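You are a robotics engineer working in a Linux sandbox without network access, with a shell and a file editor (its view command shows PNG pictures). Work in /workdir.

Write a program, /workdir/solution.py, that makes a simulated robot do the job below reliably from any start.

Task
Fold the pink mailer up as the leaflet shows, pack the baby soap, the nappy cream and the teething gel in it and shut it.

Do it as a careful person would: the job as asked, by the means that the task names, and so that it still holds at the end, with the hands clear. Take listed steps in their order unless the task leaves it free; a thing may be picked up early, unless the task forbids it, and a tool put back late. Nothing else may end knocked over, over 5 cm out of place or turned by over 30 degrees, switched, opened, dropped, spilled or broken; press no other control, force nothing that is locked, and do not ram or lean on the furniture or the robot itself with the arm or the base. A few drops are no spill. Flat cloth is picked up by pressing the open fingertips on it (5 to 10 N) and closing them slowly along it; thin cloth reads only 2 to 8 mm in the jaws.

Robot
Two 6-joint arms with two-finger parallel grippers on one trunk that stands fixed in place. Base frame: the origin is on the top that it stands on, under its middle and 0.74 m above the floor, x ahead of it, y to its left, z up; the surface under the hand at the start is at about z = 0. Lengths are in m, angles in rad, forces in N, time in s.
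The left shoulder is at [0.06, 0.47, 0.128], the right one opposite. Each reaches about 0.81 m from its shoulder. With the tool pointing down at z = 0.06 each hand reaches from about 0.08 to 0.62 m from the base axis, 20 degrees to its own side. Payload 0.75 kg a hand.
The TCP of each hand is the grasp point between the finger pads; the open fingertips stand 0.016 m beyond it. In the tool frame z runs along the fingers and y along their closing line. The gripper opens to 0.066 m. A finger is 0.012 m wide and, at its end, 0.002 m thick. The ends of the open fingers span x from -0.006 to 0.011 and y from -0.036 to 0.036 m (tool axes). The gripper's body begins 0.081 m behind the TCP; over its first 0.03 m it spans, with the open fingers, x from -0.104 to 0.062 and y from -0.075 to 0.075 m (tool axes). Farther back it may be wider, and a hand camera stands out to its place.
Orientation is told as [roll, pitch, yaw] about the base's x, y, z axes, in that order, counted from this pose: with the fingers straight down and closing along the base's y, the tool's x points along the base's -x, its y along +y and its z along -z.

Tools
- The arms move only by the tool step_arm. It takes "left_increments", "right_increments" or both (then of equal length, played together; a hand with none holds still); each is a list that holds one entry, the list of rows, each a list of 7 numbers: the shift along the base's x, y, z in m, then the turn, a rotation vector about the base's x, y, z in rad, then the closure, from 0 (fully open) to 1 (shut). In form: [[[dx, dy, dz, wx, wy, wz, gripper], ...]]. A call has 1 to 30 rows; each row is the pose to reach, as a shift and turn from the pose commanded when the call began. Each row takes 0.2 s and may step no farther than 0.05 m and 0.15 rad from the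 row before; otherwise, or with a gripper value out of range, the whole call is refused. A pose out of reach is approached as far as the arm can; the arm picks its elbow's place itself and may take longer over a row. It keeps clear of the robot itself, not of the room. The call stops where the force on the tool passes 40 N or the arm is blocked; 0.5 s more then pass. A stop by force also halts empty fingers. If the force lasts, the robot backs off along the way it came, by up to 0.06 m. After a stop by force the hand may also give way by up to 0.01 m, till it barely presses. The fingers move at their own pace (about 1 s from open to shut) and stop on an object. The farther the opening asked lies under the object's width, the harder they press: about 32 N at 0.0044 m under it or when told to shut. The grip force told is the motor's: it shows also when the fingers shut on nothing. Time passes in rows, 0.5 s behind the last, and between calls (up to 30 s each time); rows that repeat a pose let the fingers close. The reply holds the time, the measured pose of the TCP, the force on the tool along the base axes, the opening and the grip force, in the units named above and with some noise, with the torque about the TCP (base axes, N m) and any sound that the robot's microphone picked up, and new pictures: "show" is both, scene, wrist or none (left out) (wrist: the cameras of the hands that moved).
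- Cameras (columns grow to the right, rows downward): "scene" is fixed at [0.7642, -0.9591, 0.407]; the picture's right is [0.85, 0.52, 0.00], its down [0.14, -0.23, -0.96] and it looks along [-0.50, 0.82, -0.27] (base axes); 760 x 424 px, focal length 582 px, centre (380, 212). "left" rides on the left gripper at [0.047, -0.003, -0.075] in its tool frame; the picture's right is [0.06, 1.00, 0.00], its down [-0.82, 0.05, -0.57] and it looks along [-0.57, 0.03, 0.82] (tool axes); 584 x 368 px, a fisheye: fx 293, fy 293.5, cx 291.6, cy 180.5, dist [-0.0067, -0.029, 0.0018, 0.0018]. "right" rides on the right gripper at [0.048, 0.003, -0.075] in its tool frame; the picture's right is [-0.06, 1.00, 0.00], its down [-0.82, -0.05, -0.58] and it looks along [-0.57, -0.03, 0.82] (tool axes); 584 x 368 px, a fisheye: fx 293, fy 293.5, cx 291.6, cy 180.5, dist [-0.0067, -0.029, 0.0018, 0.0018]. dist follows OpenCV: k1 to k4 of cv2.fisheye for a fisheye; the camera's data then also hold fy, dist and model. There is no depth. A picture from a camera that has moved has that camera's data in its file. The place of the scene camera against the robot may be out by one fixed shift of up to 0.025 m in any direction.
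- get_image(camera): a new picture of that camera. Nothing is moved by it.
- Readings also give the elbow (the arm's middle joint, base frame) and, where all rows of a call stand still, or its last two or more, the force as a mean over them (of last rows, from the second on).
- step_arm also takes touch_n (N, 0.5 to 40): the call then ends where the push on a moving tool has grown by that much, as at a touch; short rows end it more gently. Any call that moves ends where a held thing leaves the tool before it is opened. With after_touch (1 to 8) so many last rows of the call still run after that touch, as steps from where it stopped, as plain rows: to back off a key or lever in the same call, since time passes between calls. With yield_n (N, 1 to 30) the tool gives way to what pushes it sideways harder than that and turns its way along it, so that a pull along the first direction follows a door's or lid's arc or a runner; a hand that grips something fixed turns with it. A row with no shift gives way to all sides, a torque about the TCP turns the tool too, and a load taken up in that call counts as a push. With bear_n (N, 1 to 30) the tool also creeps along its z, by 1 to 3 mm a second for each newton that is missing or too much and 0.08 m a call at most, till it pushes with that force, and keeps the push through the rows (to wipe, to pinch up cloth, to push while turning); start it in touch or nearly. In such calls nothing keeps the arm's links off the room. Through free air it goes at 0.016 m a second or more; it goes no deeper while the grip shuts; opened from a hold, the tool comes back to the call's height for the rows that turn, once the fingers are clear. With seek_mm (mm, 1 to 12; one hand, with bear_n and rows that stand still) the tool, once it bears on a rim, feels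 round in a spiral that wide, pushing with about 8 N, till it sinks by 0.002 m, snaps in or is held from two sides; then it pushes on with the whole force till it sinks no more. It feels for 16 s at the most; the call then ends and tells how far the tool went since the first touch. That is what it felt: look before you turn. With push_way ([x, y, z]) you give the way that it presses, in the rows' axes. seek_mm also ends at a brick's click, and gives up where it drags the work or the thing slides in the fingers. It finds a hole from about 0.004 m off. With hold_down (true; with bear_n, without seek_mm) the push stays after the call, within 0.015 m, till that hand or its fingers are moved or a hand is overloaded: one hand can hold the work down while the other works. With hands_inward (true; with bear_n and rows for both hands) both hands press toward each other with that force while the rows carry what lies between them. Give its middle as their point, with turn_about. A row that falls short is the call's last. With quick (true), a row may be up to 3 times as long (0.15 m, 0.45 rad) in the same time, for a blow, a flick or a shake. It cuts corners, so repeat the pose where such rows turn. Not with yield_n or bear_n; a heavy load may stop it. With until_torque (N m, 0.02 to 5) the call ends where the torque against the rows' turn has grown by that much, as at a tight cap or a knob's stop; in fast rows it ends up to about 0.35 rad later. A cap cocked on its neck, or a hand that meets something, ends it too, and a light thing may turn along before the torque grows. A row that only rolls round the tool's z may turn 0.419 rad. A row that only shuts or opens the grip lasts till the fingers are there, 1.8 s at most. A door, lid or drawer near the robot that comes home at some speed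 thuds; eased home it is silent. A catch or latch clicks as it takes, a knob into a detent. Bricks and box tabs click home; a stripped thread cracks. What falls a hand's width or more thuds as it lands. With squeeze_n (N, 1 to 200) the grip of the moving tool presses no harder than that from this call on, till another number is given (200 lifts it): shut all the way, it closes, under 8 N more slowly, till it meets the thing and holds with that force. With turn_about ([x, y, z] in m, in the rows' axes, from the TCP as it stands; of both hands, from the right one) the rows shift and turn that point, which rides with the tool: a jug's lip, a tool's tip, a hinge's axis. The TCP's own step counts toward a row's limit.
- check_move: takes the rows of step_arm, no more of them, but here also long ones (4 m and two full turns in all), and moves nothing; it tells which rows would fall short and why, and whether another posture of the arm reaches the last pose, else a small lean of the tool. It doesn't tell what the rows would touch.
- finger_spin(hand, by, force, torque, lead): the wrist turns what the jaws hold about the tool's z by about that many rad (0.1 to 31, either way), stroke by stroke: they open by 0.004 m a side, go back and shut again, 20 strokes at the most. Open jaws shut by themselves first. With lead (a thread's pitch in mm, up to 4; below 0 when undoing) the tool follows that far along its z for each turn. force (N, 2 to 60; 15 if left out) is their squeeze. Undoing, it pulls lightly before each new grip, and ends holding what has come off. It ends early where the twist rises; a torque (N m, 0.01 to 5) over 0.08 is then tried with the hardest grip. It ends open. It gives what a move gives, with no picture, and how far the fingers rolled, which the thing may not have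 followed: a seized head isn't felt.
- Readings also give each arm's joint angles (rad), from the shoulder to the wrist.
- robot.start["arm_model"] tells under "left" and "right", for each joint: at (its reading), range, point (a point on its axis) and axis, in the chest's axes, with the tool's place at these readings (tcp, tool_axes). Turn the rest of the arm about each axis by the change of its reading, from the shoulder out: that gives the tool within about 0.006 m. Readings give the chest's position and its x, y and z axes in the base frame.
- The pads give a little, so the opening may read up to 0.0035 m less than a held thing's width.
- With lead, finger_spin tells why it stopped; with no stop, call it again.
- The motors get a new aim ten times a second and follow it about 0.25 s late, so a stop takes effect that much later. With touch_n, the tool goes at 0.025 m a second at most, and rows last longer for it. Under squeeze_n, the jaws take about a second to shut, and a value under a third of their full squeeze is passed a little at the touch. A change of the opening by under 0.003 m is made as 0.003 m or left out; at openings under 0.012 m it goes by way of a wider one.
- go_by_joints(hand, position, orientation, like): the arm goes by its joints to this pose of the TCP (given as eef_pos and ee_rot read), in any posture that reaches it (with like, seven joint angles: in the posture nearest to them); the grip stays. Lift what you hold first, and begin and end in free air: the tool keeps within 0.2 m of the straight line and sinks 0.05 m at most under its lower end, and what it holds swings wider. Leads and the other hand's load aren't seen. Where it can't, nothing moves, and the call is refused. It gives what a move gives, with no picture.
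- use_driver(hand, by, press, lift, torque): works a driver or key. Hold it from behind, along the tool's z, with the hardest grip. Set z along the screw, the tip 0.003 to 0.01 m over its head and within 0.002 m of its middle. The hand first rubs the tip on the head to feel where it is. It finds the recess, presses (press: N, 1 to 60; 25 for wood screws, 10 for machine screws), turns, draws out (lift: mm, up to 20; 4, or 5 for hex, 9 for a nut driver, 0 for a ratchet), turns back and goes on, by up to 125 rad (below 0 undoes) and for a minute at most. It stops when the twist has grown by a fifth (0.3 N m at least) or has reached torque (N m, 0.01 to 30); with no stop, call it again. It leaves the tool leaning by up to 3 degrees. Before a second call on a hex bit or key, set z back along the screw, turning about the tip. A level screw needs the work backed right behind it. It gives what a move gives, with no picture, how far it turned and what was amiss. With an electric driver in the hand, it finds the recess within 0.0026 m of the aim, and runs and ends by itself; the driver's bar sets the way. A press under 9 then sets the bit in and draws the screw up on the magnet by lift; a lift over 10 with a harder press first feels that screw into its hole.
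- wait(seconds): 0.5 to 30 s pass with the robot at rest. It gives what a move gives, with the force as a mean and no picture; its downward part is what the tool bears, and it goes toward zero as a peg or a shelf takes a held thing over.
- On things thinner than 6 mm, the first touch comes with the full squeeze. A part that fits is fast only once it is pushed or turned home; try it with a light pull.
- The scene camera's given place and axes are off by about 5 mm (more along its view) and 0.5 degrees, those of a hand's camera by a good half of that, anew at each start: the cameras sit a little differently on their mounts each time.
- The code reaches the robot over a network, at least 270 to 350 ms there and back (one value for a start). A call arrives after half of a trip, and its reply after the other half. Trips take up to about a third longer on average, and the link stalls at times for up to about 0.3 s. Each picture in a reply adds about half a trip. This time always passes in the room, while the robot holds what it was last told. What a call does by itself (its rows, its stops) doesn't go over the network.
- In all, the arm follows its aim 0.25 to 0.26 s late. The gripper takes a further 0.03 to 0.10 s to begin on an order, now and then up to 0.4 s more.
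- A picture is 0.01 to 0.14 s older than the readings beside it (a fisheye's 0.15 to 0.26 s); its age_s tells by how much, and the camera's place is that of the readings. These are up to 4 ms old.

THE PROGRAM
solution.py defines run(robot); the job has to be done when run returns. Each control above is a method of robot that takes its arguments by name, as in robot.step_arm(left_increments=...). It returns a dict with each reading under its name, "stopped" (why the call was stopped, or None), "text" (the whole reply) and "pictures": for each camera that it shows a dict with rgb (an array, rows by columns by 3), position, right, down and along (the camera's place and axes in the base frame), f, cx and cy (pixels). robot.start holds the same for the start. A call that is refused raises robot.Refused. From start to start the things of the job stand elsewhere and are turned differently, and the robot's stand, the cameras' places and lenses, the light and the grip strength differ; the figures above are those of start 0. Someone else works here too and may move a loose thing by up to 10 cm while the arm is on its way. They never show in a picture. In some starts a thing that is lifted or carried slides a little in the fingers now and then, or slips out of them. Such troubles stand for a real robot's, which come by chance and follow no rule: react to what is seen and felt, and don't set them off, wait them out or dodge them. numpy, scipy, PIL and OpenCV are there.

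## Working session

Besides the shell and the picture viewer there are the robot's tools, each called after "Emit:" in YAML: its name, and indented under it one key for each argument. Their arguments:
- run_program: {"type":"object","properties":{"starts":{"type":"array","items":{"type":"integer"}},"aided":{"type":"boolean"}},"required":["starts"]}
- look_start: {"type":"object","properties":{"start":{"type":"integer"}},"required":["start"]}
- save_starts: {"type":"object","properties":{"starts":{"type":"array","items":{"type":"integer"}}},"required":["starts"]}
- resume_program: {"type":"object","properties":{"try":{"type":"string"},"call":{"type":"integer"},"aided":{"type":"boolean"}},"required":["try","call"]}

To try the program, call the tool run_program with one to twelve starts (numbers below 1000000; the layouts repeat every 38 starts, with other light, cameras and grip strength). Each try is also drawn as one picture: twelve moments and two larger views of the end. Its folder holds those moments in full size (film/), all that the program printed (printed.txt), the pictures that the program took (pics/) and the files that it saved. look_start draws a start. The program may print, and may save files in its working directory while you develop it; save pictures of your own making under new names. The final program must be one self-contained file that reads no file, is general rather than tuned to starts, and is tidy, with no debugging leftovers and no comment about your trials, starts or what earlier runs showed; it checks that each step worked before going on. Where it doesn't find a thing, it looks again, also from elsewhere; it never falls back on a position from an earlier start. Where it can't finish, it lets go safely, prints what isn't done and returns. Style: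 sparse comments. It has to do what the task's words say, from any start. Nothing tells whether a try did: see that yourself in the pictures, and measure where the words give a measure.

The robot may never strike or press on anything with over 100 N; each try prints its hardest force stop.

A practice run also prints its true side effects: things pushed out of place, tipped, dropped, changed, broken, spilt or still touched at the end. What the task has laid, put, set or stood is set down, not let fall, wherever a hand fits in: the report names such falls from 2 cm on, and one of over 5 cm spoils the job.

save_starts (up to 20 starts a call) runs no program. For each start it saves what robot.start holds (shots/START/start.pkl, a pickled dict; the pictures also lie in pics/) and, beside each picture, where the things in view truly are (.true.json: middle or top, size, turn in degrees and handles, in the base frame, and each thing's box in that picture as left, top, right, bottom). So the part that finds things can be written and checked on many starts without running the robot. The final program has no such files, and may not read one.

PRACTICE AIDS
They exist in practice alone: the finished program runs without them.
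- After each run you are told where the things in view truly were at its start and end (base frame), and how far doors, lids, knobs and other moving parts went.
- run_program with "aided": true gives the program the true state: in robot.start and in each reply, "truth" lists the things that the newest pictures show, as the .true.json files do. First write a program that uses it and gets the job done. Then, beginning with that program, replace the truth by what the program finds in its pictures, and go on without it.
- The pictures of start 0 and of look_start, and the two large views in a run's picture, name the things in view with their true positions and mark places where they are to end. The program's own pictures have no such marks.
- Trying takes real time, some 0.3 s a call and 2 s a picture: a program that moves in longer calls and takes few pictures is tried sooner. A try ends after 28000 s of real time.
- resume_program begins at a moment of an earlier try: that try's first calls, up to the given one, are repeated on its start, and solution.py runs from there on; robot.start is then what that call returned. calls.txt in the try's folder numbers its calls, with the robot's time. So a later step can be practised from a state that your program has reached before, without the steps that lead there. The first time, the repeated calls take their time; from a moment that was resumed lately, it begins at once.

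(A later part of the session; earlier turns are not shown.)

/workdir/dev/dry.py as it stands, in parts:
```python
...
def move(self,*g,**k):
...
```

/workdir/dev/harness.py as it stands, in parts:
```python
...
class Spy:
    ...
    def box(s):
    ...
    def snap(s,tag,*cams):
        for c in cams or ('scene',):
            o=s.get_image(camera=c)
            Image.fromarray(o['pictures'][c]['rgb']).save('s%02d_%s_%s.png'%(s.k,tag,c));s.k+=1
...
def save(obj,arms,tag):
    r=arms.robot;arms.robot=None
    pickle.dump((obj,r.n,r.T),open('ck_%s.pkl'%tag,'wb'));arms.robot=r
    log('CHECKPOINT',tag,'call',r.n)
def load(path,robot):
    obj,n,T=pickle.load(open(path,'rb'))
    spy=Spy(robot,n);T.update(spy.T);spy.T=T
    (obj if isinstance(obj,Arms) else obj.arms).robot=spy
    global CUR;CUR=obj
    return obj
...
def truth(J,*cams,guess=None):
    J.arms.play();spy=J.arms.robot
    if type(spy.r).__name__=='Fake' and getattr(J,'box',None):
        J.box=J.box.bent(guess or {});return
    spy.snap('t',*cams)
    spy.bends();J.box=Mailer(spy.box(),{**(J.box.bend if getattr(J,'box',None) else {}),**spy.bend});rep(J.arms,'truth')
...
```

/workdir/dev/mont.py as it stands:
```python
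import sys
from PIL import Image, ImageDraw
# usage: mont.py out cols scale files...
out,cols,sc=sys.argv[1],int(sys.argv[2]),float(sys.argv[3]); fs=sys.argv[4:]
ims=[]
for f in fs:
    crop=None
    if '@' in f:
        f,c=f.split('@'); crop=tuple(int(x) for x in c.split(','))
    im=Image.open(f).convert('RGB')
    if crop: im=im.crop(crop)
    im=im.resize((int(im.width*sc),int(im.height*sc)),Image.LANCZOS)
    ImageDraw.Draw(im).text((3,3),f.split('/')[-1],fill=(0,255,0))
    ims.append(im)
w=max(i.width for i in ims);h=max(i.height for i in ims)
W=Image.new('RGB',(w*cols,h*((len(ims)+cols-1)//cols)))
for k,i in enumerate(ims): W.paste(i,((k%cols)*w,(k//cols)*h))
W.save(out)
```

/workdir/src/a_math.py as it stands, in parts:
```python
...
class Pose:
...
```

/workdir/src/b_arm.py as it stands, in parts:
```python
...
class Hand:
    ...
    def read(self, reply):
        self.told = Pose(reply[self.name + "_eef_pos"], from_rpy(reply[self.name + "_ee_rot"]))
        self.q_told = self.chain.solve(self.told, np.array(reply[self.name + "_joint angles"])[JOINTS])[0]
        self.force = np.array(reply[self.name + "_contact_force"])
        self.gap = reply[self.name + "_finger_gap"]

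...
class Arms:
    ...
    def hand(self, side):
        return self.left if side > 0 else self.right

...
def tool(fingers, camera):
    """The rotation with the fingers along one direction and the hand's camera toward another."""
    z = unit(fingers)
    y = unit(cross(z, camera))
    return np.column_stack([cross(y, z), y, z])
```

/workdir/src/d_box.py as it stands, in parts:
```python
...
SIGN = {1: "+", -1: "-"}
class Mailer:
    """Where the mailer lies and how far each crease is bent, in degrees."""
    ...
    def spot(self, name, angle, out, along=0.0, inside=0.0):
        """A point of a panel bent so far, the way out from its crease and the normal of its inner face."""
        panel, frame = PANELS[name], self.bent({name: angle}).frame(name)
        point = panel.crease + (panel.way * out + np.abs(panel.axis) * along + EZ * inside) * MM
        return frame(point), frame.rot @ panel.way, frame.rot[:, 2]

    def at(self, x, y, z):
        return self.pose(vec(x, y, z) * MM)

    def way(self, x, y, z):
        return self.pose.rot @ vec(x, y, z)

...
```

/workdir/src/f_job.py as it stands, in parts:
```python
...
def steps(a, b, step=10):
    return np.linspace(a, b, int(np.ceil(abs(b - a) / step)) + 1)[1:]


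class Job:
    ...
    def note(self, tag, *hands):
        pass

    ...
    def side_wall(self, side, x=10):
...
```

```bash
cd /workdir && cat solution.py && cat src/f_job.py && cat dev/geo.py dev/show.sh
```

```text
import sys; sys.path[:0]=['/workdir/src','/workdir/dev']
from harness import *
def run(robot):
    J=load('/workdir/runs/018_start19/ck_lidhold.pkl',robot);A=J.arms;spy=A.robot;L,R=A.hands
    truth(J)
    J.front_wall();truth(J,guess={'front':80});b=J.box
    A.travel((R,Pose(b.at(-100,-170,110),b.tool((0,0.4,-0.9),(-1,0,0)))))
    J.pry(R,'wing-',51.4,8,85);truth(J,guess={'wing-':45});b=J.box
    J.withdraw(L)
    J.press((L,touching(b.at(-5,190,3),-EZ,b.tool((0,-0.5,-1),(0,1,0))),0),force=12)
    truth(J);J.back_wall();truth(J,guess={'back':80});save(J,A,'walls')
    J.ears(-1);truth(J);b=J.box
    J.press((R,touching(b.at(-10,-190,3),-EZ,b.tool((0,0.4,-1),(0,-1,0))),0),force=12)
    J.withdraw(L)
    J.ears(1);truth(J);b=J.box
    J.withdraw(R)
    J.press((L,touching(b.at(12,55,3),-EZ,b.tool((0,-0.36,-1),(-1,0,0))),1),force=14)
    truth(J);save(J,A,'ears')
    J.pry(R,'top-',66.7,5,85);truth(J)
    save(J,A,'pried')
    J.side_wall(-1);truth(J)
    save(J,A,'side')
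from d_box import *
#--
def touching(point, normal, rot, gap=0.0):
    """The hand's pose with the foremost corner of a fingertip, seen along the normal, at the point's level."""
    across, along = rot[:, 0] @ normal, rot[:, 1] @ normal
    return Pose(point - rot[:, 1] * np.sign(along) * gap / 2 - normal * (5.5 * abs(across) + 2 * abs(along)) * MM, rot)


def steps(a, b, step=10):
    return np.linspace(a, b, int(np.ceil(abs(b - a) / step)) + 1)[1:]


class Job:
    def __init__(self, robot):
        self.arms = Arms(robot)
        self.left, self.right = self.arms.hands
        self.box = None

    def note(self, tag, *hands):
        pass

    def press(self, *spots, force=10):
        """Sets hands down on the card; each spot is (hand, pose, grip)."""
        arms = self.arms
        arms.travel(*[(h, pose.ahead(-0.09), grip) for h, pose, grip in spots])
        arms.move(*[(h, pose + 6 * MM * EZ) for h, pose, _ in spots])
        arms.go(*[(h, pose, None, -force * EZ) for h, pose, _ in spots], rows=4)

    def withdraw(self, *hands, by=0.09):
        self.arms.move(*[(h, h.now + 5 * MM * EZ) for h in hands], rows=3)
        self.arms.move(*[(h, h.aim.ahead(-by)) for h in hands])

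    def slide(self, goal, reach=110, x=0):
        arms, box = self.arms, self.box
        local = {h: vec(x, reach * h.side, 3) * MM for h in arms.hands}
        rot = {h: tool((0.1, -0.4 * h.side, -1), (0, h.side, 0)) for h in arms.hands}
        self.press(*[(h, touching(box.pose(local[h]), -EZ, rot[h]), 1) for h in arms.hands], force=6)
        self.note("slide0", *arms.hands)
        n = int(max(np.linalg.norm(goal(p) - box.pose(p)) for p in local.values()) / 0.01) + 2
        for t in np.arange(1, n + 1) / n:
            goals = []
            for h in arms.hands:
                pose = touching(box.pose.toward(goal, t)(local[h]), -EZ, rot[h])
                goals.append((h, pose, None, 3.5 * unit(pose.p - h.aim.p + 1e-9) - 6 * EZ))
            arms.move(*goals)
        arms.play()
        self.note("slide1", *arms.hands)
        self.withdraw(*arms.hands)
        box.pose = goal

    def land(self, hand, pose):
        """Lowers the hand on what lies at the pose's height, and leaves it just touching."""
        arms = self.arms
        arms.move((hand, pose + 7 * MM * EZ))
        arms.settle(hand)
        arms.go((hand, pose + 4 * MM * EZ))
        for z in np.arange(3.2, -8, -0.8) * MM:
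            before = hand.now.p[2]
            arms.go((hand, pose + z * EZ))
            if hand.now.p[2] > before - 0.3 * MM and hand.force[2] > 4:
                arms.relax(hand)
                return
        raise Trouble("the table was not felt")

    def pry(self, hand, name, length, along, upto, lean=35, force=11, camera=(-1, 0, 0)):
        """Lifts a flat panel by its edge, with one finger pushing against that edge."""
        arms, box = self.arms, self.box
        edge, out, _ = box.spot(name, 0, length, along)
        rot = tool(-out * np.sin(lean * DEG) - EZ * np.cos(lean * DEG), box.way(*camera))
        other = rot[:, 1] * np.sign(rot[2, 1]) * GAP / 2
        start = Pose(edge * (1, 1, 0) + (3 * out + 1.5 * EZ) * MM + other * 0.6, rot)
        arms.travel((hand, start + 0.04 * EZ, 0.4))
        self.land(hand, start)
        for push in (5, 5, 6, 7, force):
            arms.relax(hand, -push * out - 3.5 * EZ)
        self.note("pry", hand)
        felt = hand.now
        for a in (1, 2, 4, 7, *steps(7, upto, 4)):
            point, out, _ = box.spot(name, a, length, along)
            arms.move((hand, felt + (point - edge), None, -force * out))
        arms.move((hand, None, None, hand.push), rows=8)
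        self.note("pry%d" % a, hand)
        arms.go((hand, hand.aim + out * 0.015), rows=3)

    def sweep(self, hand, name, angles, out, along, rot, speed=0.05):
        for a in angles:
            self.box.bend[name] = a
            point, _, normal = self.box.spot(name, a, out(a) if callable(out) else out, along, -1.5)
            self.arms.move((hand, touching(point, normal, rot(a) if callable(rot) else rot)), speed=speed)

    def across(self, name, out, along, slant, camera):
        """The pose with the jaws on both sides of a panel and the fingers in its plane."""
        box = self.box
        point, way, normal = box.spot(name, box.bend[name], out, along)
        crease = box.frame(name).rot @ np.abs(PANELS[name].axis)
        fingers = -way * np.cos(slant * DEG) + crease * np.sin(slant * DEG)
        side = cross(normal, fingers)
        return Pose(point, tool(fingers, side * np.sign(side @ box.way(*camera))))

    def pinch(self, hand, name, out, along, slant, camera, back=0.04, grip=0.5):
        arms, box = self.arms, self.box
        pose = self.across(name, out, along, slant, camera)
        arms.travel((hand, pose.ahead(-back), grip))
        arms.move((hand, pose), speed=0.08)
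        arms.settle(hand)
        arms.go((hand, None, 1), rows=5)
        self.note("pinch", hand)
        return box.frame(name).inv() @ pose

    def carry(self, hand, name, hold, bend):
        start = dict(self.box.bend)
        n = int(max(abs(bend[k] - start[k]) for k in bend) / 6) + 1
        for t in np.arange(1, n + 1) / n:
            self.box = self.box.bent({k: start[k] + t * (bend[k] - start[k]) for k in bend})
            self.arms.move((hand, self.box.frame(name) @ hold))

    def front_wall(self, top=143):
        arms, hand, box = self.arms, self.right, self.box
        arms.travel((hand, Pose(box.at(125, -170, 90), box.tool((-0.5, 0.86, -0.3), (-1, -1, 0)))))
        box.bend["front"] = 15
        hold = self.pinch(hand, "front", 45, -60, 60, (0, -1, 0), grip=0, back=0.05)
        self.carry(hand, "front", hold, {"front": 90})
        arms.move((hand, None, 0.8), rows=3)
        upright = self.across("front", 47, -55, 10, (0, 1, 0))
        arms.move((hand, upright))
        arms.settle(hand)
        arms.go((hand, None, 1), rows=4)
        hold = self.box.frame("front").inv() @ upright
        self.carry(hand, "front", hold, {"front": top})
        arms.move((hand, None), rows=20)
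        self.note("top", hand)
        self.carry(hand, "front", hold, {"front": 88})
        arms.move((hand, None, 0.5), rows=4)
        arms.move((hand, hand.aim + 0.05 * EZ))

    def back_wall(self, top=152):
        arms, hand = self.arms, self.right
        self.box.bend["wing-"] = 55
        hold = self.pinch(hand, "wing-", 34, -3, 5, (-1, 0, 0), back=0.035, grip=0.15)
        self.carry(hand, "wing-", hold, {"back": 25})
        self.carry(hand, "wing-", hold, {"back": 90, "wing-": 0})
        self.carry(hand, "wing-", hold, {"back": top, "lid": -8, "wing-": -42})
        arms.move((hand, None), rows=20)
        self.note("top", hand)
        self.carry(hand, "wing-", hold, {"back": 86, "lid": 0, "wing-": 0})
        arms.move((hand, None, 0.1), rows=5)
        arms.move((hand, hand.aim.ahead(-0.06)))

    def ears(self, side, top=118):
        arms, hand, box = self.arms, self.arms.hand(side), self.box
        for name in ("front ear" + SIGN[side], "back ear" + SIGN[side]):
            end = np.sign(PANELS[name].crease[0])

            def rot(a):
                return box.tool((-0.3 if end > 0 else np.interp(a, [20, 100], [-0.3 * (side > 0), -0.6]), -side, -1.1), (-1, 0, 0))
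            start = Pose(box.spot(name, min(box.bend[name], 0) - 28, 50, 4 * end)[0], rot(0))
            arms.travel((hand, start.ahead(-0.07), 1))
            arms.move((hand, start))
            self.sweep(hand, name, steps(-15, top, 15), 42, 4 * end, rot, speed=0.08)
            arms.move((hand, None), rows=10)
            self.note(name, hand)
            self.sweep(hand, name, steps(top, 55, 20), 42, 4 * end, rot, speed=0.08)
            arms.move((hand, hand.aim.ahead(-0.09)))

    def side_wall(self, side, x=10):
        arms, hand, box = self.arms, self.arms.hand(side), self.box

        def to(y, z, lean, gap, **how):
            s, c = np.sin(lean * DEG), np.cos(lean * DEG)
            pose = Pose(box.at(x, side * (y - c * gap / 2), z + s * gap / 2), box.tool((0, -side * s, -c), (-1, 0, 0)))
            arms.move((hand, pose, 1 - gap * MM / GAP), **how)

        def arc(radius, angle):
            return 98.3 + radius * np.cos(angle * DEG), 1.5 + radius * np.sin(angle * DEG)
        to(225, 60, 50, 60)
        to(215, 30, 50, 60)
        to(180, 9, 50, 60)
        for a in steps(0, 75, 8):
            to(*arc(74, a), 50, 60)
        arms.move((hand, None), rows=10)
        self.note("lifted", hand)
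        to(200, 70, 50, 60)
        to(200, 30, 50, 60)
        self.note("back", hand)
        to(*arc(50, 25), 50, 60)
        for a in steps(25, 88):
            to(*arc(48, a), 50, 60)
        self.note("up", hand)
        self.snap()
        for lean, z, gap in ((35, 49, 56), (20, 48, 53), (5, 46, 50), (0, 36, 42), (0, 27, 30), (0, 23, 20)):
            to(100, z, lean, gap, rows=3)
            self.note("roll", hand)
        self.snap()
        arms.go((hand, Pose(box.at(x, side * 95, 22), hand.aim.rot), 1), rows=5)
        self.note("squeeze", hand)
        arms.go((hand, None, 0.6), rows=3)
        self.note("open", hand)
        arms.go((hand, hand.aim + 0.07 * EZ))
"""Rough gripper shape for clearance checks."""
import sys; sys.path[:0]=['/workdir/src','/workdir/dev']
from d_box import *
def blk(x,y,z,st=8):
    g=np.stack(np.meshgrid(*[np.linspace(a,b,max(2,int((b-a)/st)+1)) for a,b in (x,y,z)],indexing='ij'),-1).reshape(-1,3)
    return g[((g==g.min(0))|(g==g.max(0))).any(1)]
BODY={'rail':blk((-26,15),(-75,75),(-113,-85)),'fish':blk((37,58),(-12,12),(-108,-88)),'bulk':blk((-118,-60),(-22,22),(-150,-110)),'motor':blk((-30,30),(-35,35),(-216,-113),12)}
def shape(gap,skip=0):
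    P=[]
    for d in np.arange(skip,86,3.):
        t=np.interp(d,[0,20,40,65,85],[2,9,17,26,28]);a=np.interp(d,[0,60,85],[-5.5,-31,-26]);b=np.interp(d,[0,60,85],[5.5,24,15])
        for s in (1,-1): P+=[(a,s*(gap/2+1),-d),(b,s*(gap/2+1),-d),(a,s*(gap/2+t*.6),-d),(b,s*(gap/2+t*.6),-d),((a+b)/2,s*(gap/2+t),-d)]
    return {'finger':np.array(P),**BODY}
def clear(pose,gap,box=None,skip=0,ignore=()):
    out={}
    for k,P in shape(gap,skip).items():
        W=pose(P*MM);m=W[:,0]<0.375
        out[k,'table']=W[m,2].min()*1000 if m.any() else 99
        out[k,'pole']=np.hypot(W[:,0],W[:,1]).min()*1000-50
        if box:
            for n,pan in PANELS.items():
                if n in ignore: continue
                Q=box.frame(n).inv()(W)*1000;o=(pan.outline[:,:2]*1000).astype(np.float32)
                near=np.where((abs(Q[:,2]-1.5)<30)&(Q[:,:2]>o.min(0)-30).all(1)&(Q[:,:2]<o.max(0)+30).all(1))[0]
                d=[np.hypot(max(0,-cv2.pointPolygonTest(o,(float(Q[i,0]),float(Q[i,1])),True)),max(0,abs(Q[i,2]-1.5)-3)) for i in near]
                if d: out[k,n]=min(d)
    return out
def worst(c,lim=12): return ' '.join('%s/%s=%.0f'%(*k,v) for k,v in sorted(c.items(),key=lambda x:x[1])[:4] if v<lim)
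#!/bin/bash
# show.sh cols scale lastN
cd /workdir; D=$(ls -d runs/* | tail -1); cat $D/log.txt; tail -1 $D/calls.txt; echo $D; date +%H:%M
ls $D/s[0-9]*.png >/dev/null 2>&1 && python3 dev/mont.py /tmp/a.png ${1:-3} ${2:-0.7} $(ls $D/s[0-9]*.png | tail -${3:-6} | sed "s/\$/${4}/")
```

View /workdir/start0/pics/000_scene.png

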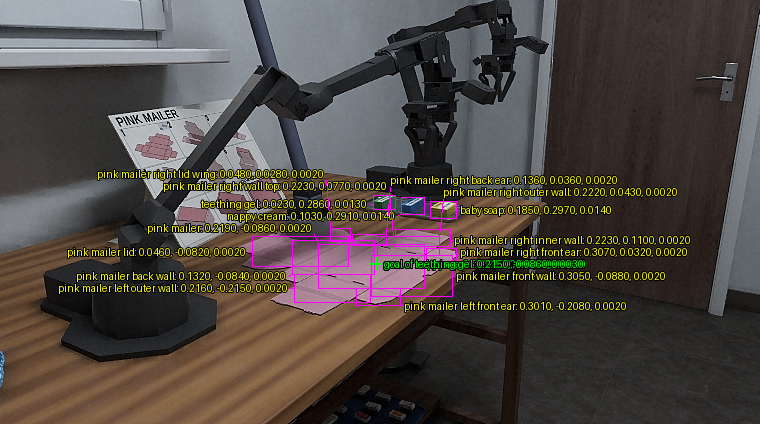

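```bash
cd /workdir && sed -i 's/upright = self.across("front", 47, -55, 10, (0, 1, 0))/upright = self.across("front", 47, -55, 10, (0, -1, 0))/' src/f_job.py && python3 dev/dry.py 2>&1 | grep -v '^  ' | tail -30
```

```text
FAKE hands 2 | before [40] top r@(15,-
FAKE fast/singular right 0.46 0.34 (1.17,0.21,2.39,-1.93,0.58,1.01) | before [40] top r@(15,-
FAKE hands 11 | before [48] pry r@(-181
FAKE fast/singular right 0.43 0.34 (0.76,0.32,1.50,0.17,1.22,-1.09) | before [48] pry r@(-181
FAKE right finger/front ear-=0 | before [96] open r@(12,
resume 018_start19 29 last: CHECKPOINT side call 97
```

```bash
cd /workdir && for s in 20 30 40; do sed -i "s/upright = self.across(\"front\", 47, -[0-9]*, [0-9]*,/upright = self.across(\"front\", 47, -65, $s,/" src/f_job.py; echo slant $s; python3 dev/dry.py 2>&1 | grep -v '^  ' | tail -30; done
```

```text
slant 20
FAKE hands 3 | before [40] top r@(14,-
FAKE fast/singular right 1.36 0.06 (1.03,0.16,2.50,-2.51,0.50,1.46) | before [40] top r@(14,-
FAKE hands 20 | before [47] pry r@(-181
FAKE fast/singular right 1.07 0.06 (0.67,0.26,1.62,0.35,1.12,-1.27) | before [47] pry r@(-181
FAKE right finger/front ear-=0 | before [95] open r@(12,
resume 018_start19 29 last: CHECKPOINT side call 96
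slant 30
resume 018_start19 29 last: [34] pinch r@(100,-61,11) e(0.9,-1.1,-2.2) F(0,0,0) g0.0 | b
Traceback (most recent call last):
a_math.Trouble: the right hand cannot reach [0.34, -0.151, 0.037], joints [0.8, 0.09, 2.42, 2.71, 0.25, -3.03]
slant 40
resume 018_start19 29 last: [34] pinch r@(100,-61,11) e(0.9,-1.1,-2.2) F(0,0,0) g0.0 | b
Traceback (most recent call last):
a_math.Trouble: the right hand cannot reach [0.344, -0.15, 0.04], joints [0.65, 0.13, 2.38, 1.97, 0.45, -3.03]
```

```bash
cd /workdir && python3 - <<'E'
s=open('src/f_job.py').read()
a=s.index('        arms.move((hand, None, 0.8), rows=3)\n        upright')
b=s.index('    def back_wall')
s=s[:a]+'''        box, gap = self.box, 0.03

        def behind(angle):
            point = box.spot("front", angle, 45, -60, -1.5)[0]
            return hand, Pose(point - box.way(gap / 2, 0, 0), box.tool((0, 0.1, -1), (0, -1, 0))), 1 - gap / GAP
        arms.move((hand, None, 1 - gap / GAP), rows=3)
        for a in steps(80, top):
            arms.move(behind(a), speed=0.06)
        arms.move((hand, None), rows=20)
        self.note("top", hand)
        for a in steps(top, 65):
            arms.move(behind(a), speed=0.06)
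        arms.move((hand, hand.aim + 0.06 * EZ))

'''+s[b:]
open('src/f_job.py','w').write(s)
E
python3 dev/dry.py 2>&1 | grep -v '^  ' | tail -30
```

```text
FAKE right finger/front ear-=0 | before [92] open r@(12,
resume 018_start19 29 last: CHECKPOINT side call 93
```

Emit:
resume_program:
  try: "018_start19"
  call: 29
  aided: true

```text
start 19: the program ran to its end; ended at 276 s after 95 calls; force stops 0; side effects: gift box is still touched; gift box left inner is still touched; picture: runs/024_start19/film.png
truly, at the start (base frame, m): pink mailer middle [0.192, -0.014, 0.002], turned 110.0 degrees; baby soap middle [0.185, 0.296, 0.014], turned 98.0 degrees; pink mailer inside top [0.189, -0.015, 0.003], turned 110.0 degrees; nappy cream middle [0.104, 0.284, 0.014], turned 98.0 degrees; teething gel middle [0.025, 0.273, 0.013], turned 98.0 degrees; pink mailer front wall middle [0.274, 0.016, 0.002], turned to 0.0 degrees (shut 90.0, open 0.0); pink mailer left front ear middle [0.314, -0.097, 0.002], turned to -0.0 degrees (shut 90.0, open 0.0); pink mailer right front ear middle [0.232, 0.128, 0.002], turned to -0.0 degrees (shut 90.0, open 0.0); pink mailer left outer wall middle [0.237, -0.135, 0.002], turned to -0.0 degrees (shut 90.0, open 0.0); pink mailer left wall top middle [0.248, -0.167, 0.002], turned to 0.0 degrees (shut 90.0, open 0.0); pink mailer right outer wall middle [0.148, 0.107, 0.002], turned to -0.0 degrees (shut 90.0, open 0.0); pink mailer back wall middle [0.111, -0.044, 0.002], turned to -0.0 degrees (shut 90.0, open 0.0); pink mailer left inner wall middle [0.26, -0.198, 0.002], turned to 0.0 degrees (shut 90.0, open 0.0); pink mailer right wall top middle [0.137, 0.139, 0.002], turned to 0.0 degrees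 (shut 90.0, open 0.0); pink mailer left back ear middle [0.153, -0.156, 0.002], turned to 0.0 degrees (shut 90.0, open 0.0); pink mailer right back ear middle [0.071, 0.069, 0.002], turned to 0.0 degrees (shut 90.0, open 0.0)
truly, at the end (base frame, m): pink mailer middle [0.304, -0.098, 0.002], turned 102.0 degrees; baby soap middle [0.185, 0.296, 0.014], turned 98.0 degrees; pink mailer inside top [0.3, -0.099, 0.003], turned 102.0 degrees; nappy cream middle [0.104, 0.284, 0.014], turned 98.0 degrees; teething gel middle [0.025, 0.273, 0.013], turned 98.0 degrees; pink mailer left inner wall middle [0.325, -0.203, 0.097], turned to 33.1 degrees (shut 90.0, open 0.0); pink mailer left wall top middle [0.327, -0.208, 0.065], turned to -9.1 degrees (shut 90.0, open 0.0); pink mailer right front ear middle [0.334, 0.017, 0.038], turned to 61.5 degrees (shut 90.0, open 0.0); pink mailer right outer wall middle [0.278, 0.028, 0.002], turned to 0.0 degrees (shut 90.0, open 0.0); pink mailer left front ear middle [0.373, -0.184, 0.039], turned to 82.8 degrees (shut 90.0, open 0.0); pink mailer left outer wall middle [0.325, -0.201, 0.032], turned to 78.4 degrees (shut 90.0, open 0.0); pink mailer right back ear middle [0.235, -0.004, 0.037], turned to 63.2 degrees (shut 90.0, open 0.0); pink mailer front wall middle [0.374, -0.084, 0.027], turned to 58.9 degrees (shut 90.0, open 0.0); pink mailer left back ear middle [0.278, -0.203, 0.038], turned to 83.9 degrees (shut 90.0, open 0.0); pink mailer right wall top middle [0.271, 0.061, 0.002], turned to -0.3 degrees (shut 90.0, open 0.0); pink mailer back wall middle [0.236, -0.112, 0.029], turned to 65.1 degrees (shut 90.0, open 0.0)
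truly, parts that move: pink mailer front wall turns from 90 (shut) to 0 (open) degrees: 0 at the start, 0 to 118.8 on the way, 58.9 at the end; pink mailer left front ear turns from 90 (shut) to 0 (open) degrees: -0 at the start, -0 to 117 on the way, 82.8 at the end; pink mailer right front ear turns from 90 (shut) to 0 (open) degrees: -0 at the start, -0 to 113.4 on the way, 61.5 at the end; pink mailer left outer wall turns from 90 (shut) to 0 (open) degrees: -0 at the start, -0 to 90.2 on the way, 78.4 at the end; pink mailer left wall top turns from 90 (shut) to 0 (open) degrees: 0 at the start, -28.4 to 11.5 on the way, -9.1 at the end; pink mailer right outer wall turns from 90 (shut) to 0 (open) degrees: -0 at the start, -0.1 to 0.3 on the way, 0 at the end; pink mailer back wall turns from 90 (shut) to 0 (open) degrees: -0 at the start, -0.1 to 81.1 on the way, 65.1 at the end; pink mailer left inner wall turns from 90 (shut) to 0 (open) degrees: 0 at the start, 0 to 75.3 on the way, 33.1 at the end
```

```bash
cd /workdir && bash dev/show.sh 3 0.9 9 @60,90,560,424
```

```text
[30] truth box(302,-93,2) y13.0 
[35] pinch r@(101,-60,14) e(1.4,0.5,1.0) F(-3,-1,2) g2.6 | box(302,-93,3) y13.0 t2 F=10
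[37] top r@(23,-63,34) e(11.8,-7.4,4.0) F(7,0,1) g30.6 | box(300,-98,2) y11.2 F=119
[39] truth box(300,-98,2) y11.3 F=67
[58] pry r@(-180,-120,13) e(-0.6,0.4,-0.3) F(0,-9,1) g40.6 | box(300,-98,2) y11.4 
[60] pry85 r@(-178,-75,65) e(0.8,0.0,0.6) F(-3,-5,16) g38.7 | box(299,-98,2) y10.9 w-=83
[62] truth box(299,-98,2) y10.9 w-=45
[64] truth box(299,-98,2) y10.5 F=66 w-=44
[69] pinch r@(-186,-107,29) e(0.5,-0.6,-0.4) F(2,5,0) g1.9 | box(299,-98,2) y10.5 F=66 w-=54
[72] top r@(37,-115,94) e(4.0,-2.1,4.4) F(-3,-2,3) g2.1 | box(304,-98,2) y12.0 B=141 be+=-10 be-=-10 F=67 lid=10 w-=-41
[74] truth box(304,-98,2) y12.0 B=79 F=67 w-=-3
CHECKPOINT walls call 74
[76] front ear- r@(36,-82,50) e(0.8,-2.2,0.5) F(-3,-2,0) g0.0 | box(303,-98,2) y11.8 B=80 F=61 fe-=117 w-=-3
[78] back ear- r@(-22,-80,44) e(1.8,-1.6,0.6) F(0,-1,0) g0.0 | box(303,-98,2) y11.8 B=80 be-=114 F=61 fe-=64 w-=-3
[80] truth box(303,-98,2) y11.8 B=79 be-=63 F=61 fe-=64 w-=-3
[83] front ear+ l@(38,80,51) e(-0.2,0.1,-0.5) F(-2,4,1) g0.0 | box(303,-98,2) y11.7 B=80 be-=63 F=61 fe+=113 fe-=64
[85] back ear+ l@(-24,78,43) e(1.9,-0.1,-0.6) F(-2,4,1) g0.0 | box(303,-98,2) y11.5 B=81 be+=114 be-=63 F=62 fe+=62 fe-=64
[87] truth box(304,-98,2) y11.6 B=79 be+=63 be-=63 F=63 fe+=62 fe-=64 lid=-3
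[89] truth box(304,-99,2) y11.3 B=77 be+=63 F=61 fe+=62 w-=-3
CHECKPOINT ears call 89
[105] pry r@(3,-209,14) e(0.0,0.3,0.1) F(1,-9,2) g40.8 | box(304,-99,2) y11.3 B=77 be+=63 be-=63 F=61 fe+=62 fe-=64
[107] pry85 r@(3,-152,75) e(0.2,-3.4,-5.0) F(1,-1,2) g40.0 | box(303,-99,2) y11.4 B=77 be+=63 be-=63 F=61 fe+=62 fe-=64 i-=75 t-=12
[109] truth box(303,-99,2) y11.4 B=77 be+=63 be-=63 F=61 fe+=62 fe-=64 i-=39 w-=-3
CHECKPOINT pried call 109
[110] lifted r@(13,-100,98) e(2.9,-1.9,2.4) F(0,-1,-1) g60.2 | box(303,-99,2) y11.4 B=67 be+=63 be-=80 F=60 fe+=62 fe-=77 i-=48 o-=68 t-=6
[111] back r@(10,-181,52) e(-0.1,-0.4,-0.8) F(0,0,2) g60.0 | box(303,-99,2) y11.4 B=67 be+=63 be-=63 F=60 fe+=62 fe-=64 i-=38 o-=29
[112] up r@(13,-85,71) e(2.8,-4.7,-1.2) F(-2,-4,-1) g59.8 | box(303,-99,2) y11.4 B=65 be+=63 be-=87 F=59 fe+=62 fe-=87 i-=11 o-=85 t-=-5
[114] roll r@(13,-79,66) e(3.4,-2.4,0.7) F(0,-3,-1) g54.2 | box(303,-99,2) y11.4 B=65 be+=63 be-=89 F=59 fe+=62 fe-=89 i-=18 o-=89 t-=-3
[115] roll r@(12,-78,58) e(2.6,-3.0,0.9) F(-1,-2,1) g51.4 | box(303,-99,2) y11.4 B=65 be+=63 be-=89 F=59 fe+=62 fe-=89 i-=24 o-=88
[116] roll r@(13,-78,49) e(2.9,-2.7,0.5) F(-2,-3,1) g51.4 | box(303,-99,2) y11.4 B=65 be+=63 be-=88 F=59 fe+=62 fe-=88 i-=24 o-=87
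[117] roll r@(13,-82,38) e(2.9,-3.0,2.2) F(-4,-4,4) g42.4 | box(303,-98,2) y11.4 B=65 be+=63 be-=88 F=59 fe+=62 fe-=88 i-=27 o-=87
[118] roll r@(14,-87,39) e(4.4,-2.1,11.7) F(-6,-5,27) g31.8 | box(303,-98,2) y11.4 B=65 be+=63 be-=88 F=59 fe+=62 fe-=88 i-=33 o-=87 t-=-12
[119] roll r@(14,-90,39) e(4.8,0.3,16.5) F(-6,-5,30) g21.8 | box(304,-98,2) y11.4 B=65 be+=63 be-=90 F=59 fe+=62 fe-=90 i-=37 o-=90 t-=-25
[121] squeeze r@(15,-98,40) e(6.1,-2.7,18.3) F(-1,-4,25) g5.0 | box(304,-98,2) y11.8 B=65 be+=63 be-=90 F=59 fe+=62 fe-=90 i-=32 o-=90 t-=-28
[122] open r@(15,-99,41) e(6.2,-3.6,19.5) F(-2,-1,1) g26.2 | box(304,-98,2) y11.8 B=65 be+=63 be-=84 F=59 fe+=62 fe-=83 i-=34 o-=79 t-=-10
[124] truth box(304,-98,2) y11.8 B=65 be+=63 be-=84 F=59 fe+=62 fe-=83 i-=33 o-=78 t-=-9
CHECKPOINT side call 124
124 275.7 s get_image
runs/024_start19
09:40
```

View /tmp/a.png

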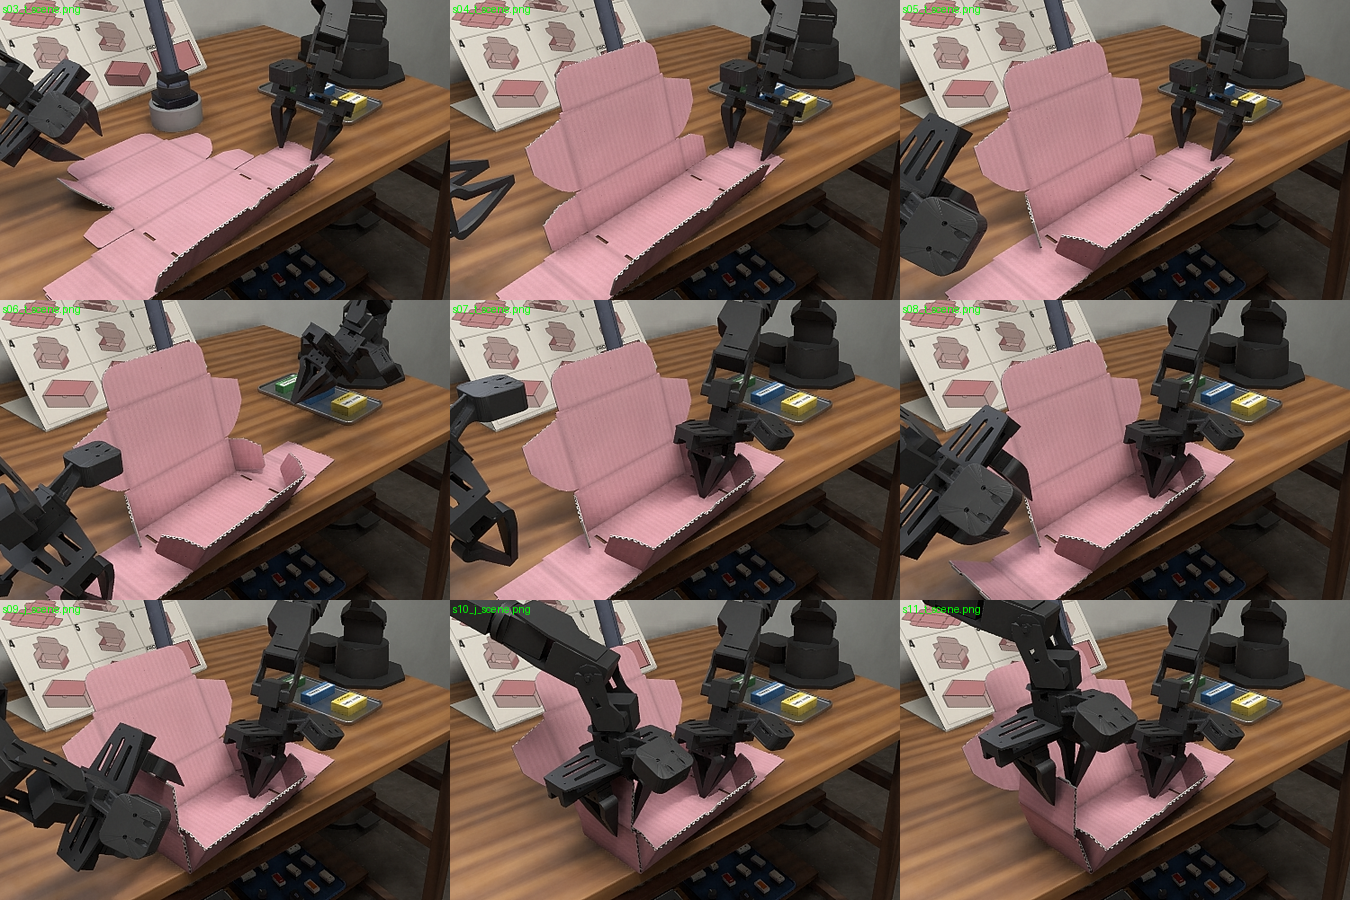

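```bash
cd /workdir && python3 - <<'E'
s=open('src/f_job.py').read()
a=s.index('    def side_wall')
s=s[:a]+'''    def side_wall(self, side, x=10):
        arms, hand, box, s = self.arms, self.arms.hand(side), self.box, SIGN[side]

        def to(y, z, lean, gap, **how):
            sin, cos = np.sin(lean * DEG), np.cos(lean * DEG)
            pose = Pose(box.at(x, side * (y + cos * gap / 2), z - sin * gap / 2), box.tool((0, -side * sin, -cos), (-1, 0, 0)))
            arms.move((hand, pose, 1 - gap * MM / GAP), **how)

        def face(outer, top, inner, out):
            point = Mailer(Pose(), {"outer" + s: outer, "top" + s: top}).spot("inner" + s, inner, out, 0, -1.5)[0] / MM
            return side * point[1], point[2]
        to(235, 70, 23, 50)
        for t in np.linspace(0, 1, 15):
            bend = vec(0, 0, 25) + t * vec(88, 30, 37)
            (edge, height), (y, z) = face(*bend, 59), face(*bend, 38)
            to(*((edge + 2, max(height - 21, 24)) if bend.sum() < 90 else (y, z)), 23, 50, speed=0.07)
            if round(t * 14) % 2 == 0:
                self.note("lift", hand)
        self.snap()
        for t in np.linspace(0, 1, 6)[1:]:
            y, z = face(90, 30 + 50 * t, 62 + 22 * t, 38)
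            lean = max(0, 23 - 50 * t)
            to(y, z, lean, (100.5 - y) / np.cos(lean * DEG), rows=2)
            self.note("roll", hand)
        self.snap()
        arms.go((hand, Pose(box.at(x, side * 95, 24), hand.aim.rot), 1), rows=5)
        self.note("squeeze", hand)
        self.snap()
        arms.go((hand, None, 0.6), rows=3)
        self.note("open", hand)
        arms.go((hand, hand.aim + 0.07 * EZ))
'''
open('src/f_job.py','w').write(s)
E
cat > solution.py <<'E'
import sys; sys.path[:0]=['/workdir/src','/workdir/dev']
from harness import *
def run(robot):
    J=load('/workdir/runs/024_start19/ck_pried.pkl',robot);A=J.arms;spy=A.robot;L,R=A.hands
    truth(J)
    J.side_wall(-1);truth(J,'right','scene')
    save(J,A,'side')
E
python3 dev/dry.py 2>&1 | grep -v '^  ' | tail -30; ls runs/024_start19/film; sed -n 35,39p runs/024_start19/calls.txt
```

```text
resume 024_start19 109 last: CHECKPOINT side call 128
00_46s.png
01_64s.png
02_83s.png
03_93s.png
04_111s.png
05_128s.png
06_158s.png
07_180s.png
08_209s.png
09_226s.png
10_258s.png
11_276s.png
35 70.9 s step_arm
36 78.2 s step_arm
37 83.2 s step_arm
38 86.3 s step_arm
39 86.7 s get_image
```

Emit:
resume_program:
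  try: "024_start19"
  call: 109
  aided: true

```text
start 19: the program crashed; ended at 266 s after 14 calls; force stops 1, the hardest at 42 N; side effects: gift box is still touched; gift box left inner is still touched; picture: runs/025_start19/film.png
truly, at the start (base frame, m): pink mailer middle [0.192, -0.014, 0.002], turned 110.0 degrees; baby soap middle [0.185, 0.296, 0.014], turned 98.0 degrees; pink mailer inside top [0.189, -0.015, 0.003], turned 110.0 degrees; nappy cream middle [0.104, 0.284, 0.014], turned 98.0 degrees; teething gel middle [0.025, 0.273, 0.013], turned 98.0 degrees; pink mailer front wall middle [0.274, 0.016, 0.002], turned to 0.0 degrees (shut 90.0, open 0.0); pink mailer left front ear middle [0.314, -0.097, 0.002], turned to -0.0 degrees (shut 90.0, open 0.0); pink mailer right front ear middle [0.232, 0.128, 0.002], turned to -0.0 degrees (shut 90.0, open 0.0); pink mailer left outer wall middle [0.237, -0.135, 0.002], turned to -0.0 degrees (shut 90.0, open 0.0); pink mailer left wall top middle [0.248, -0.167, 0.002], turned to 0.0 degrees (shut 90.0, open 0.0); pink mailer right outer wall middle [0.148, 0.107, 0.002], turned to -0.0 degrees (shut 90.0, open 0.0); pink mailer back wall middle [0.111, -0.044, 0.002], turned to -0.0 degrees (shut 90.0, open 0.0); pink mailer left inner wall middle [0.26, -0.198, 0.002], turned to 0.0 degrees (shut 90.0, open 0.0); pink mailer right wall top middle [0.137, 0.139, 0.002], turned to 0.0 degrees (shut 90.0, open 0.0); pink mailer left back ear middle [0.153, -0.156, 0.002], turned to 0.0 degrees (shut 90.0, open 0.0); pink mailer right back ear middle [0.071, 0.069, 0.002], turned to 0.0 degrees (shut 90.0, open 0.0)
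truly, at the end (base frame, m): pink mailer middle [0.304, -0.098, 0.002], turned 102.0 degrees; baby soap middle [0.185, 0.296, 0.014], turned 98.0 degrees; pink mailer inside top [0.3, -0.099, 0.003], turned 102.0 degrees; nappy cream middle [0.104, 0.284, 0.014], turned 98.0 degrees; teething gel middle [0.025, 0.273, 0.013], turned 98.0 degrees; pink mailer left inner wall middle [0.324, -0.194, 0.064], turned to 103.3 degrees (shut 90.0, open 0.0); pink mailer right front ear middle [0.333, 0.017, 0.038], turned to 61.5 degrees (shut 90.0, open 0.0); pink mailer left front ear middle [0.371, -0.169, 0.038], turned to 118.1 degrees (shut 90.0, open 0.0); pink mailer left wall top middle [0.33, -0.222, 0.059], turned to 11.4 degrees (shut 90.0, open 0.0); pink mailer right outer wall middle [0.278, 0.028, 0.002], turned to 0.1 degrees (shut 90.0, open 0.0); pink mailer left outer wall middle [0.327, -0.208, 0.029], turned to 63.4 degrees (shut 90.0, open 0.0); pink mailer right back ear middle [0.241, -0.003, 0.036], turned to 63.2 degrees (shut 90.0, open 0.0); pink mailer left back ear middle [0.277, -0.186, 0.035], turned to 124.8 degrees (shut 90.0, open 0.0); pink mailer front wall middle [0.374, -0.084, 0.028], turned to 61.1 degrees (shut 90.0, open 0.0); pink mailer right wall top middle [0.271, 0.061, 0.002], turned to -0.3 degrees (shut 90.0, open 0.0); pink mailer back wall middle [0.241, -0.111, 0.031], turned to 74.6 degrees (shut 90.0, open 0.0)
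truly, parts that move: pink mailer front wall turns from 90 (shut) to 0 (open) degrees: 0 at the start, 0 to 118.8 on the way, 61.1 at the end; pink mailer left front ear turns from 90 (shut) to 0 (open) degrees: -0 at the start, -0 to 118.4 on the way, 118.1 at the end; pink mailer right front ear turns from 90 (shut) to 0 (open) degrees: -0 at the start, -0 to 113.4 on the way, 61.5 at the end; pink mailer left outer wall turns from 90 (shut) to 0 (open) degrees: -0 at the start, -0 to 63.5 on the way, 63.4 at the end; pink mailer left wall top turns from 90 (shut) to 0 (open) degrees: 0 at the start, -0.5 to 12.3 on the way, 11.4 at the end; pink mailer right outer wall turns from 90 (shut) to 0 (open) degrees: -0 at the start, -0.1 to 0.3 on the way, 0.1 at the end; pink mailer back wall turns from 90 (shut) to 0 (open) degrees: -0 at the start, -0.1 to 81.1 on the way, 74.6 at the end; pink mailer left inner wall turns from 90 (shut) to 0 (open) degrees: 0 at the start, 0 to 103.6 on the way, 103.3 at the end
Traceback (most recent call last):
  File "solution.py", line 6, in run
    J.side_wall(-1);truth(J,'right','scene')
    ~~~~~~~~~~~^^^^
  File "/workdir/src/f_job.py", line 189, in side_wall
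    self.note("roll", hand)
    ~~~~~~~~~^^^^^^^^^^^^^^
  File "/workdir/dev/harness.py", line 109, in <lambda>
    Job.note=lambda s,tag,*h: (s.arms.play(),rep(s.arms,tag,*h))
                               ~~~~~~~~~~~^^
  File "/workdir/src/b_arm.py", line 181, in play
    raise Trouble("a move was stopped: " + str(reply["stopped"]))
a_math.Trouble: a move was stopped: stopped in row 2 (right hand): the force on the tool passed its limit at 42 N (the readings are from after the stop); the commanded pose is now the measured one
```

```bash
cd /workdir && bash dev/show.sh 3 0.9 6 @60,60,560,400
```

```text
[110] truth box(303,-99,2) y11.4 B=77 be+=63 be-=63 F=61 fe+=62 fe-=64 i-=39 w-=-3
[111] lift r@(10,-245,13) e(0.6,0.0,-1.3) F(1,0,2) g51.0 | box(303,-99,2) y11.4 B=77 be+=63 F=61 fe+=62 i-=39
[112] lift r@(11,-232,27) e(0.8,-1.1,-0.9) F(0,0,-2) g50.9 | box(303,-99,2) y11.4 B=77 be+=63 F=61 fe+=62 fe-=64 i-=46 o-=3 t-=4
[113] lift r@(11,-208,54) e(1.2,-1.2,-0.8) F(0,-2,-2) g50.9 | box(303,-99,2) y11.4 B=77 be+=63 be-=63 F=61 fe+=62 fe-=64 i-=58 o-=11 t-=8
[114] lift r@(12,-178,72) e(2.3,-3.3,-0.8) F(1,-1,-2) g50.9 | box(303,-99,2) y11.4 B=77 be+=63 be-=63 F=61 fe+=62 fe-=64 i-=69 o-=22 t-=11
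[115] lift r@(10,-151,79) e(0.4,-2.0,-1.2) F(-1,-2,0) g51.0 | box(303,-99,2) y11.4 B=77 be+=63 be-=63 F=61 fe+=62 fe-=64 i-=62 o-=13 t-=6
[116] lift r@(12,-126,81) e(2.0,-2.0,0.6) F(-2,-3,0) g51.0 | box(303,-99,2) y11.4 B=77 be+=63 be-=63 F=61 fe+=62 fe-=64 i-=79 o-=18 t-=12
[117] lift r@(13,-105,75) e(2.7,-4.2,1.7) F(-2,-3,1) g51.2 | box(303,-99,2) y11.4 B=77 be+=63 be-=63 F=61 fe+=62 fe-=64 i-=99 o-=24 t-=12
[118] lift r@(13,-84,77) e(4.6,-1.5,17.0) F(-12,-9,25) g50.6 | box(304,-98,2) y11.8 B=72 be+=63 be-=68 F=57 fe+=62 fe-=85 i-=104 o-=40 t-=12
[120] roll r@(14,-72,73) e(4.8,7.2,19.6) F(-7,-3,24) g43.0 | box(304,-98,2) y11.8 B=71 be+=63 be-=98 F=58 fe+=62 fe-=100 i-=103 o-=53 t-=12
[121] roll r@(13,-71,69) e(4.7,9.2,21.4) F(-7,-1,26) g39.8 | box(304,-98,2) y11.8 B=71 be+=63 be-=102 F=58 fe+=62 fe-=102 i-=103 o-=54 t-=12
[122] roll r@(13,-70,68) e(4.6,13.1,27.5) F(-8,-2,32) g35.7 | box(304,-98,2) y11.8 B=72 be+=63 be-=110 F=59 fe+=62 fe-=108 i-=103 o-=58 t-=12
   [123] stops so far: 1, the hardest at 42 N
   [123] stopped in row 2 (right hand): the force on the tool passed its limit at 42 N (the readings are from after the stop); the commanded pose is now the measured one
123 266.0 s step_arm
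runs/025_start19
09:47
```

View /tmp/a.png

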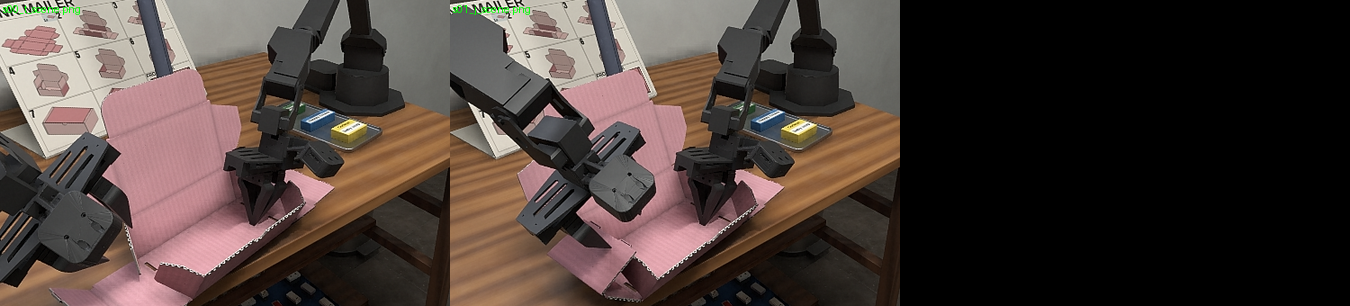

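```bash
cd /workdir && python3 - <<'E'
s=open('src/f_job.py').read()
a=s.index('    def side_wall')
s=s[:a]+'''    def side_wall(self, side, x=8):
        arms, hand, box = self.arms, self.arms.hand(side), self.box

        def to(y, z, lean, gap, **how):
            s, c = np.sin(lean * DEG), np.cos(lean * DEG)
            pose = Pose(box.at(x, side * (y - c * gap / 2), z + s * gap / 2), box.tool((0, -side * s, -c), (-1, 0, 0)))
            arms.move((hand, pose, 1 - gap * MM / GAP), **how)

        def arc(radius, angle):
            return 98.3 + radius * np.cos(angle * DEG), 1.5 + radius * np.sin(angle * DEG)
        to(225, 60, 50, 64)
        to(215, 30, 50, 64)
        to(180, 9, 50, 64)
        for a in steps(0, 97, 8):
            to(*arc(74, a), np.interp(a, [40, 97], [50, 58]), 64)
        self.note("lifted", hand)
        to(*arc(74, 97), 58, 44, rows=3)
        self.note("narrow", hand)
        self.snap()
        for y, z, lean, gap in ((100, 68, 55, 46), (100, 55, 50, 46), (100, 54, 35, 46), (100, 53, 20, 46), (100, 48, 5, 44),
                                (100, 37, 0, 35), (100, 27, 0, 23)):
            to(y, z, lean, gap, rows=3)
            self.note("roll", hand)
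        self.snap()
        arms.go((hand, Pose(box.at(x, side * 95, 22), hand.aim.rot), 1), rows=5)
        self.note("squeeze", hand)
        self.snap()
        arms.go((hand, None, 0.6), rows=3)
        self.note("open", hand)
        arms.go((hand, hand.aim + 0.07 * EZ))
'''
open('src/f_job.py','w').write(s)
E
python3 dev/dry.py 2>&1 | grep -v '^  ' | tail -30
```

```text
resume 024_start19 109 last: CHECKPOINT side call 124
```

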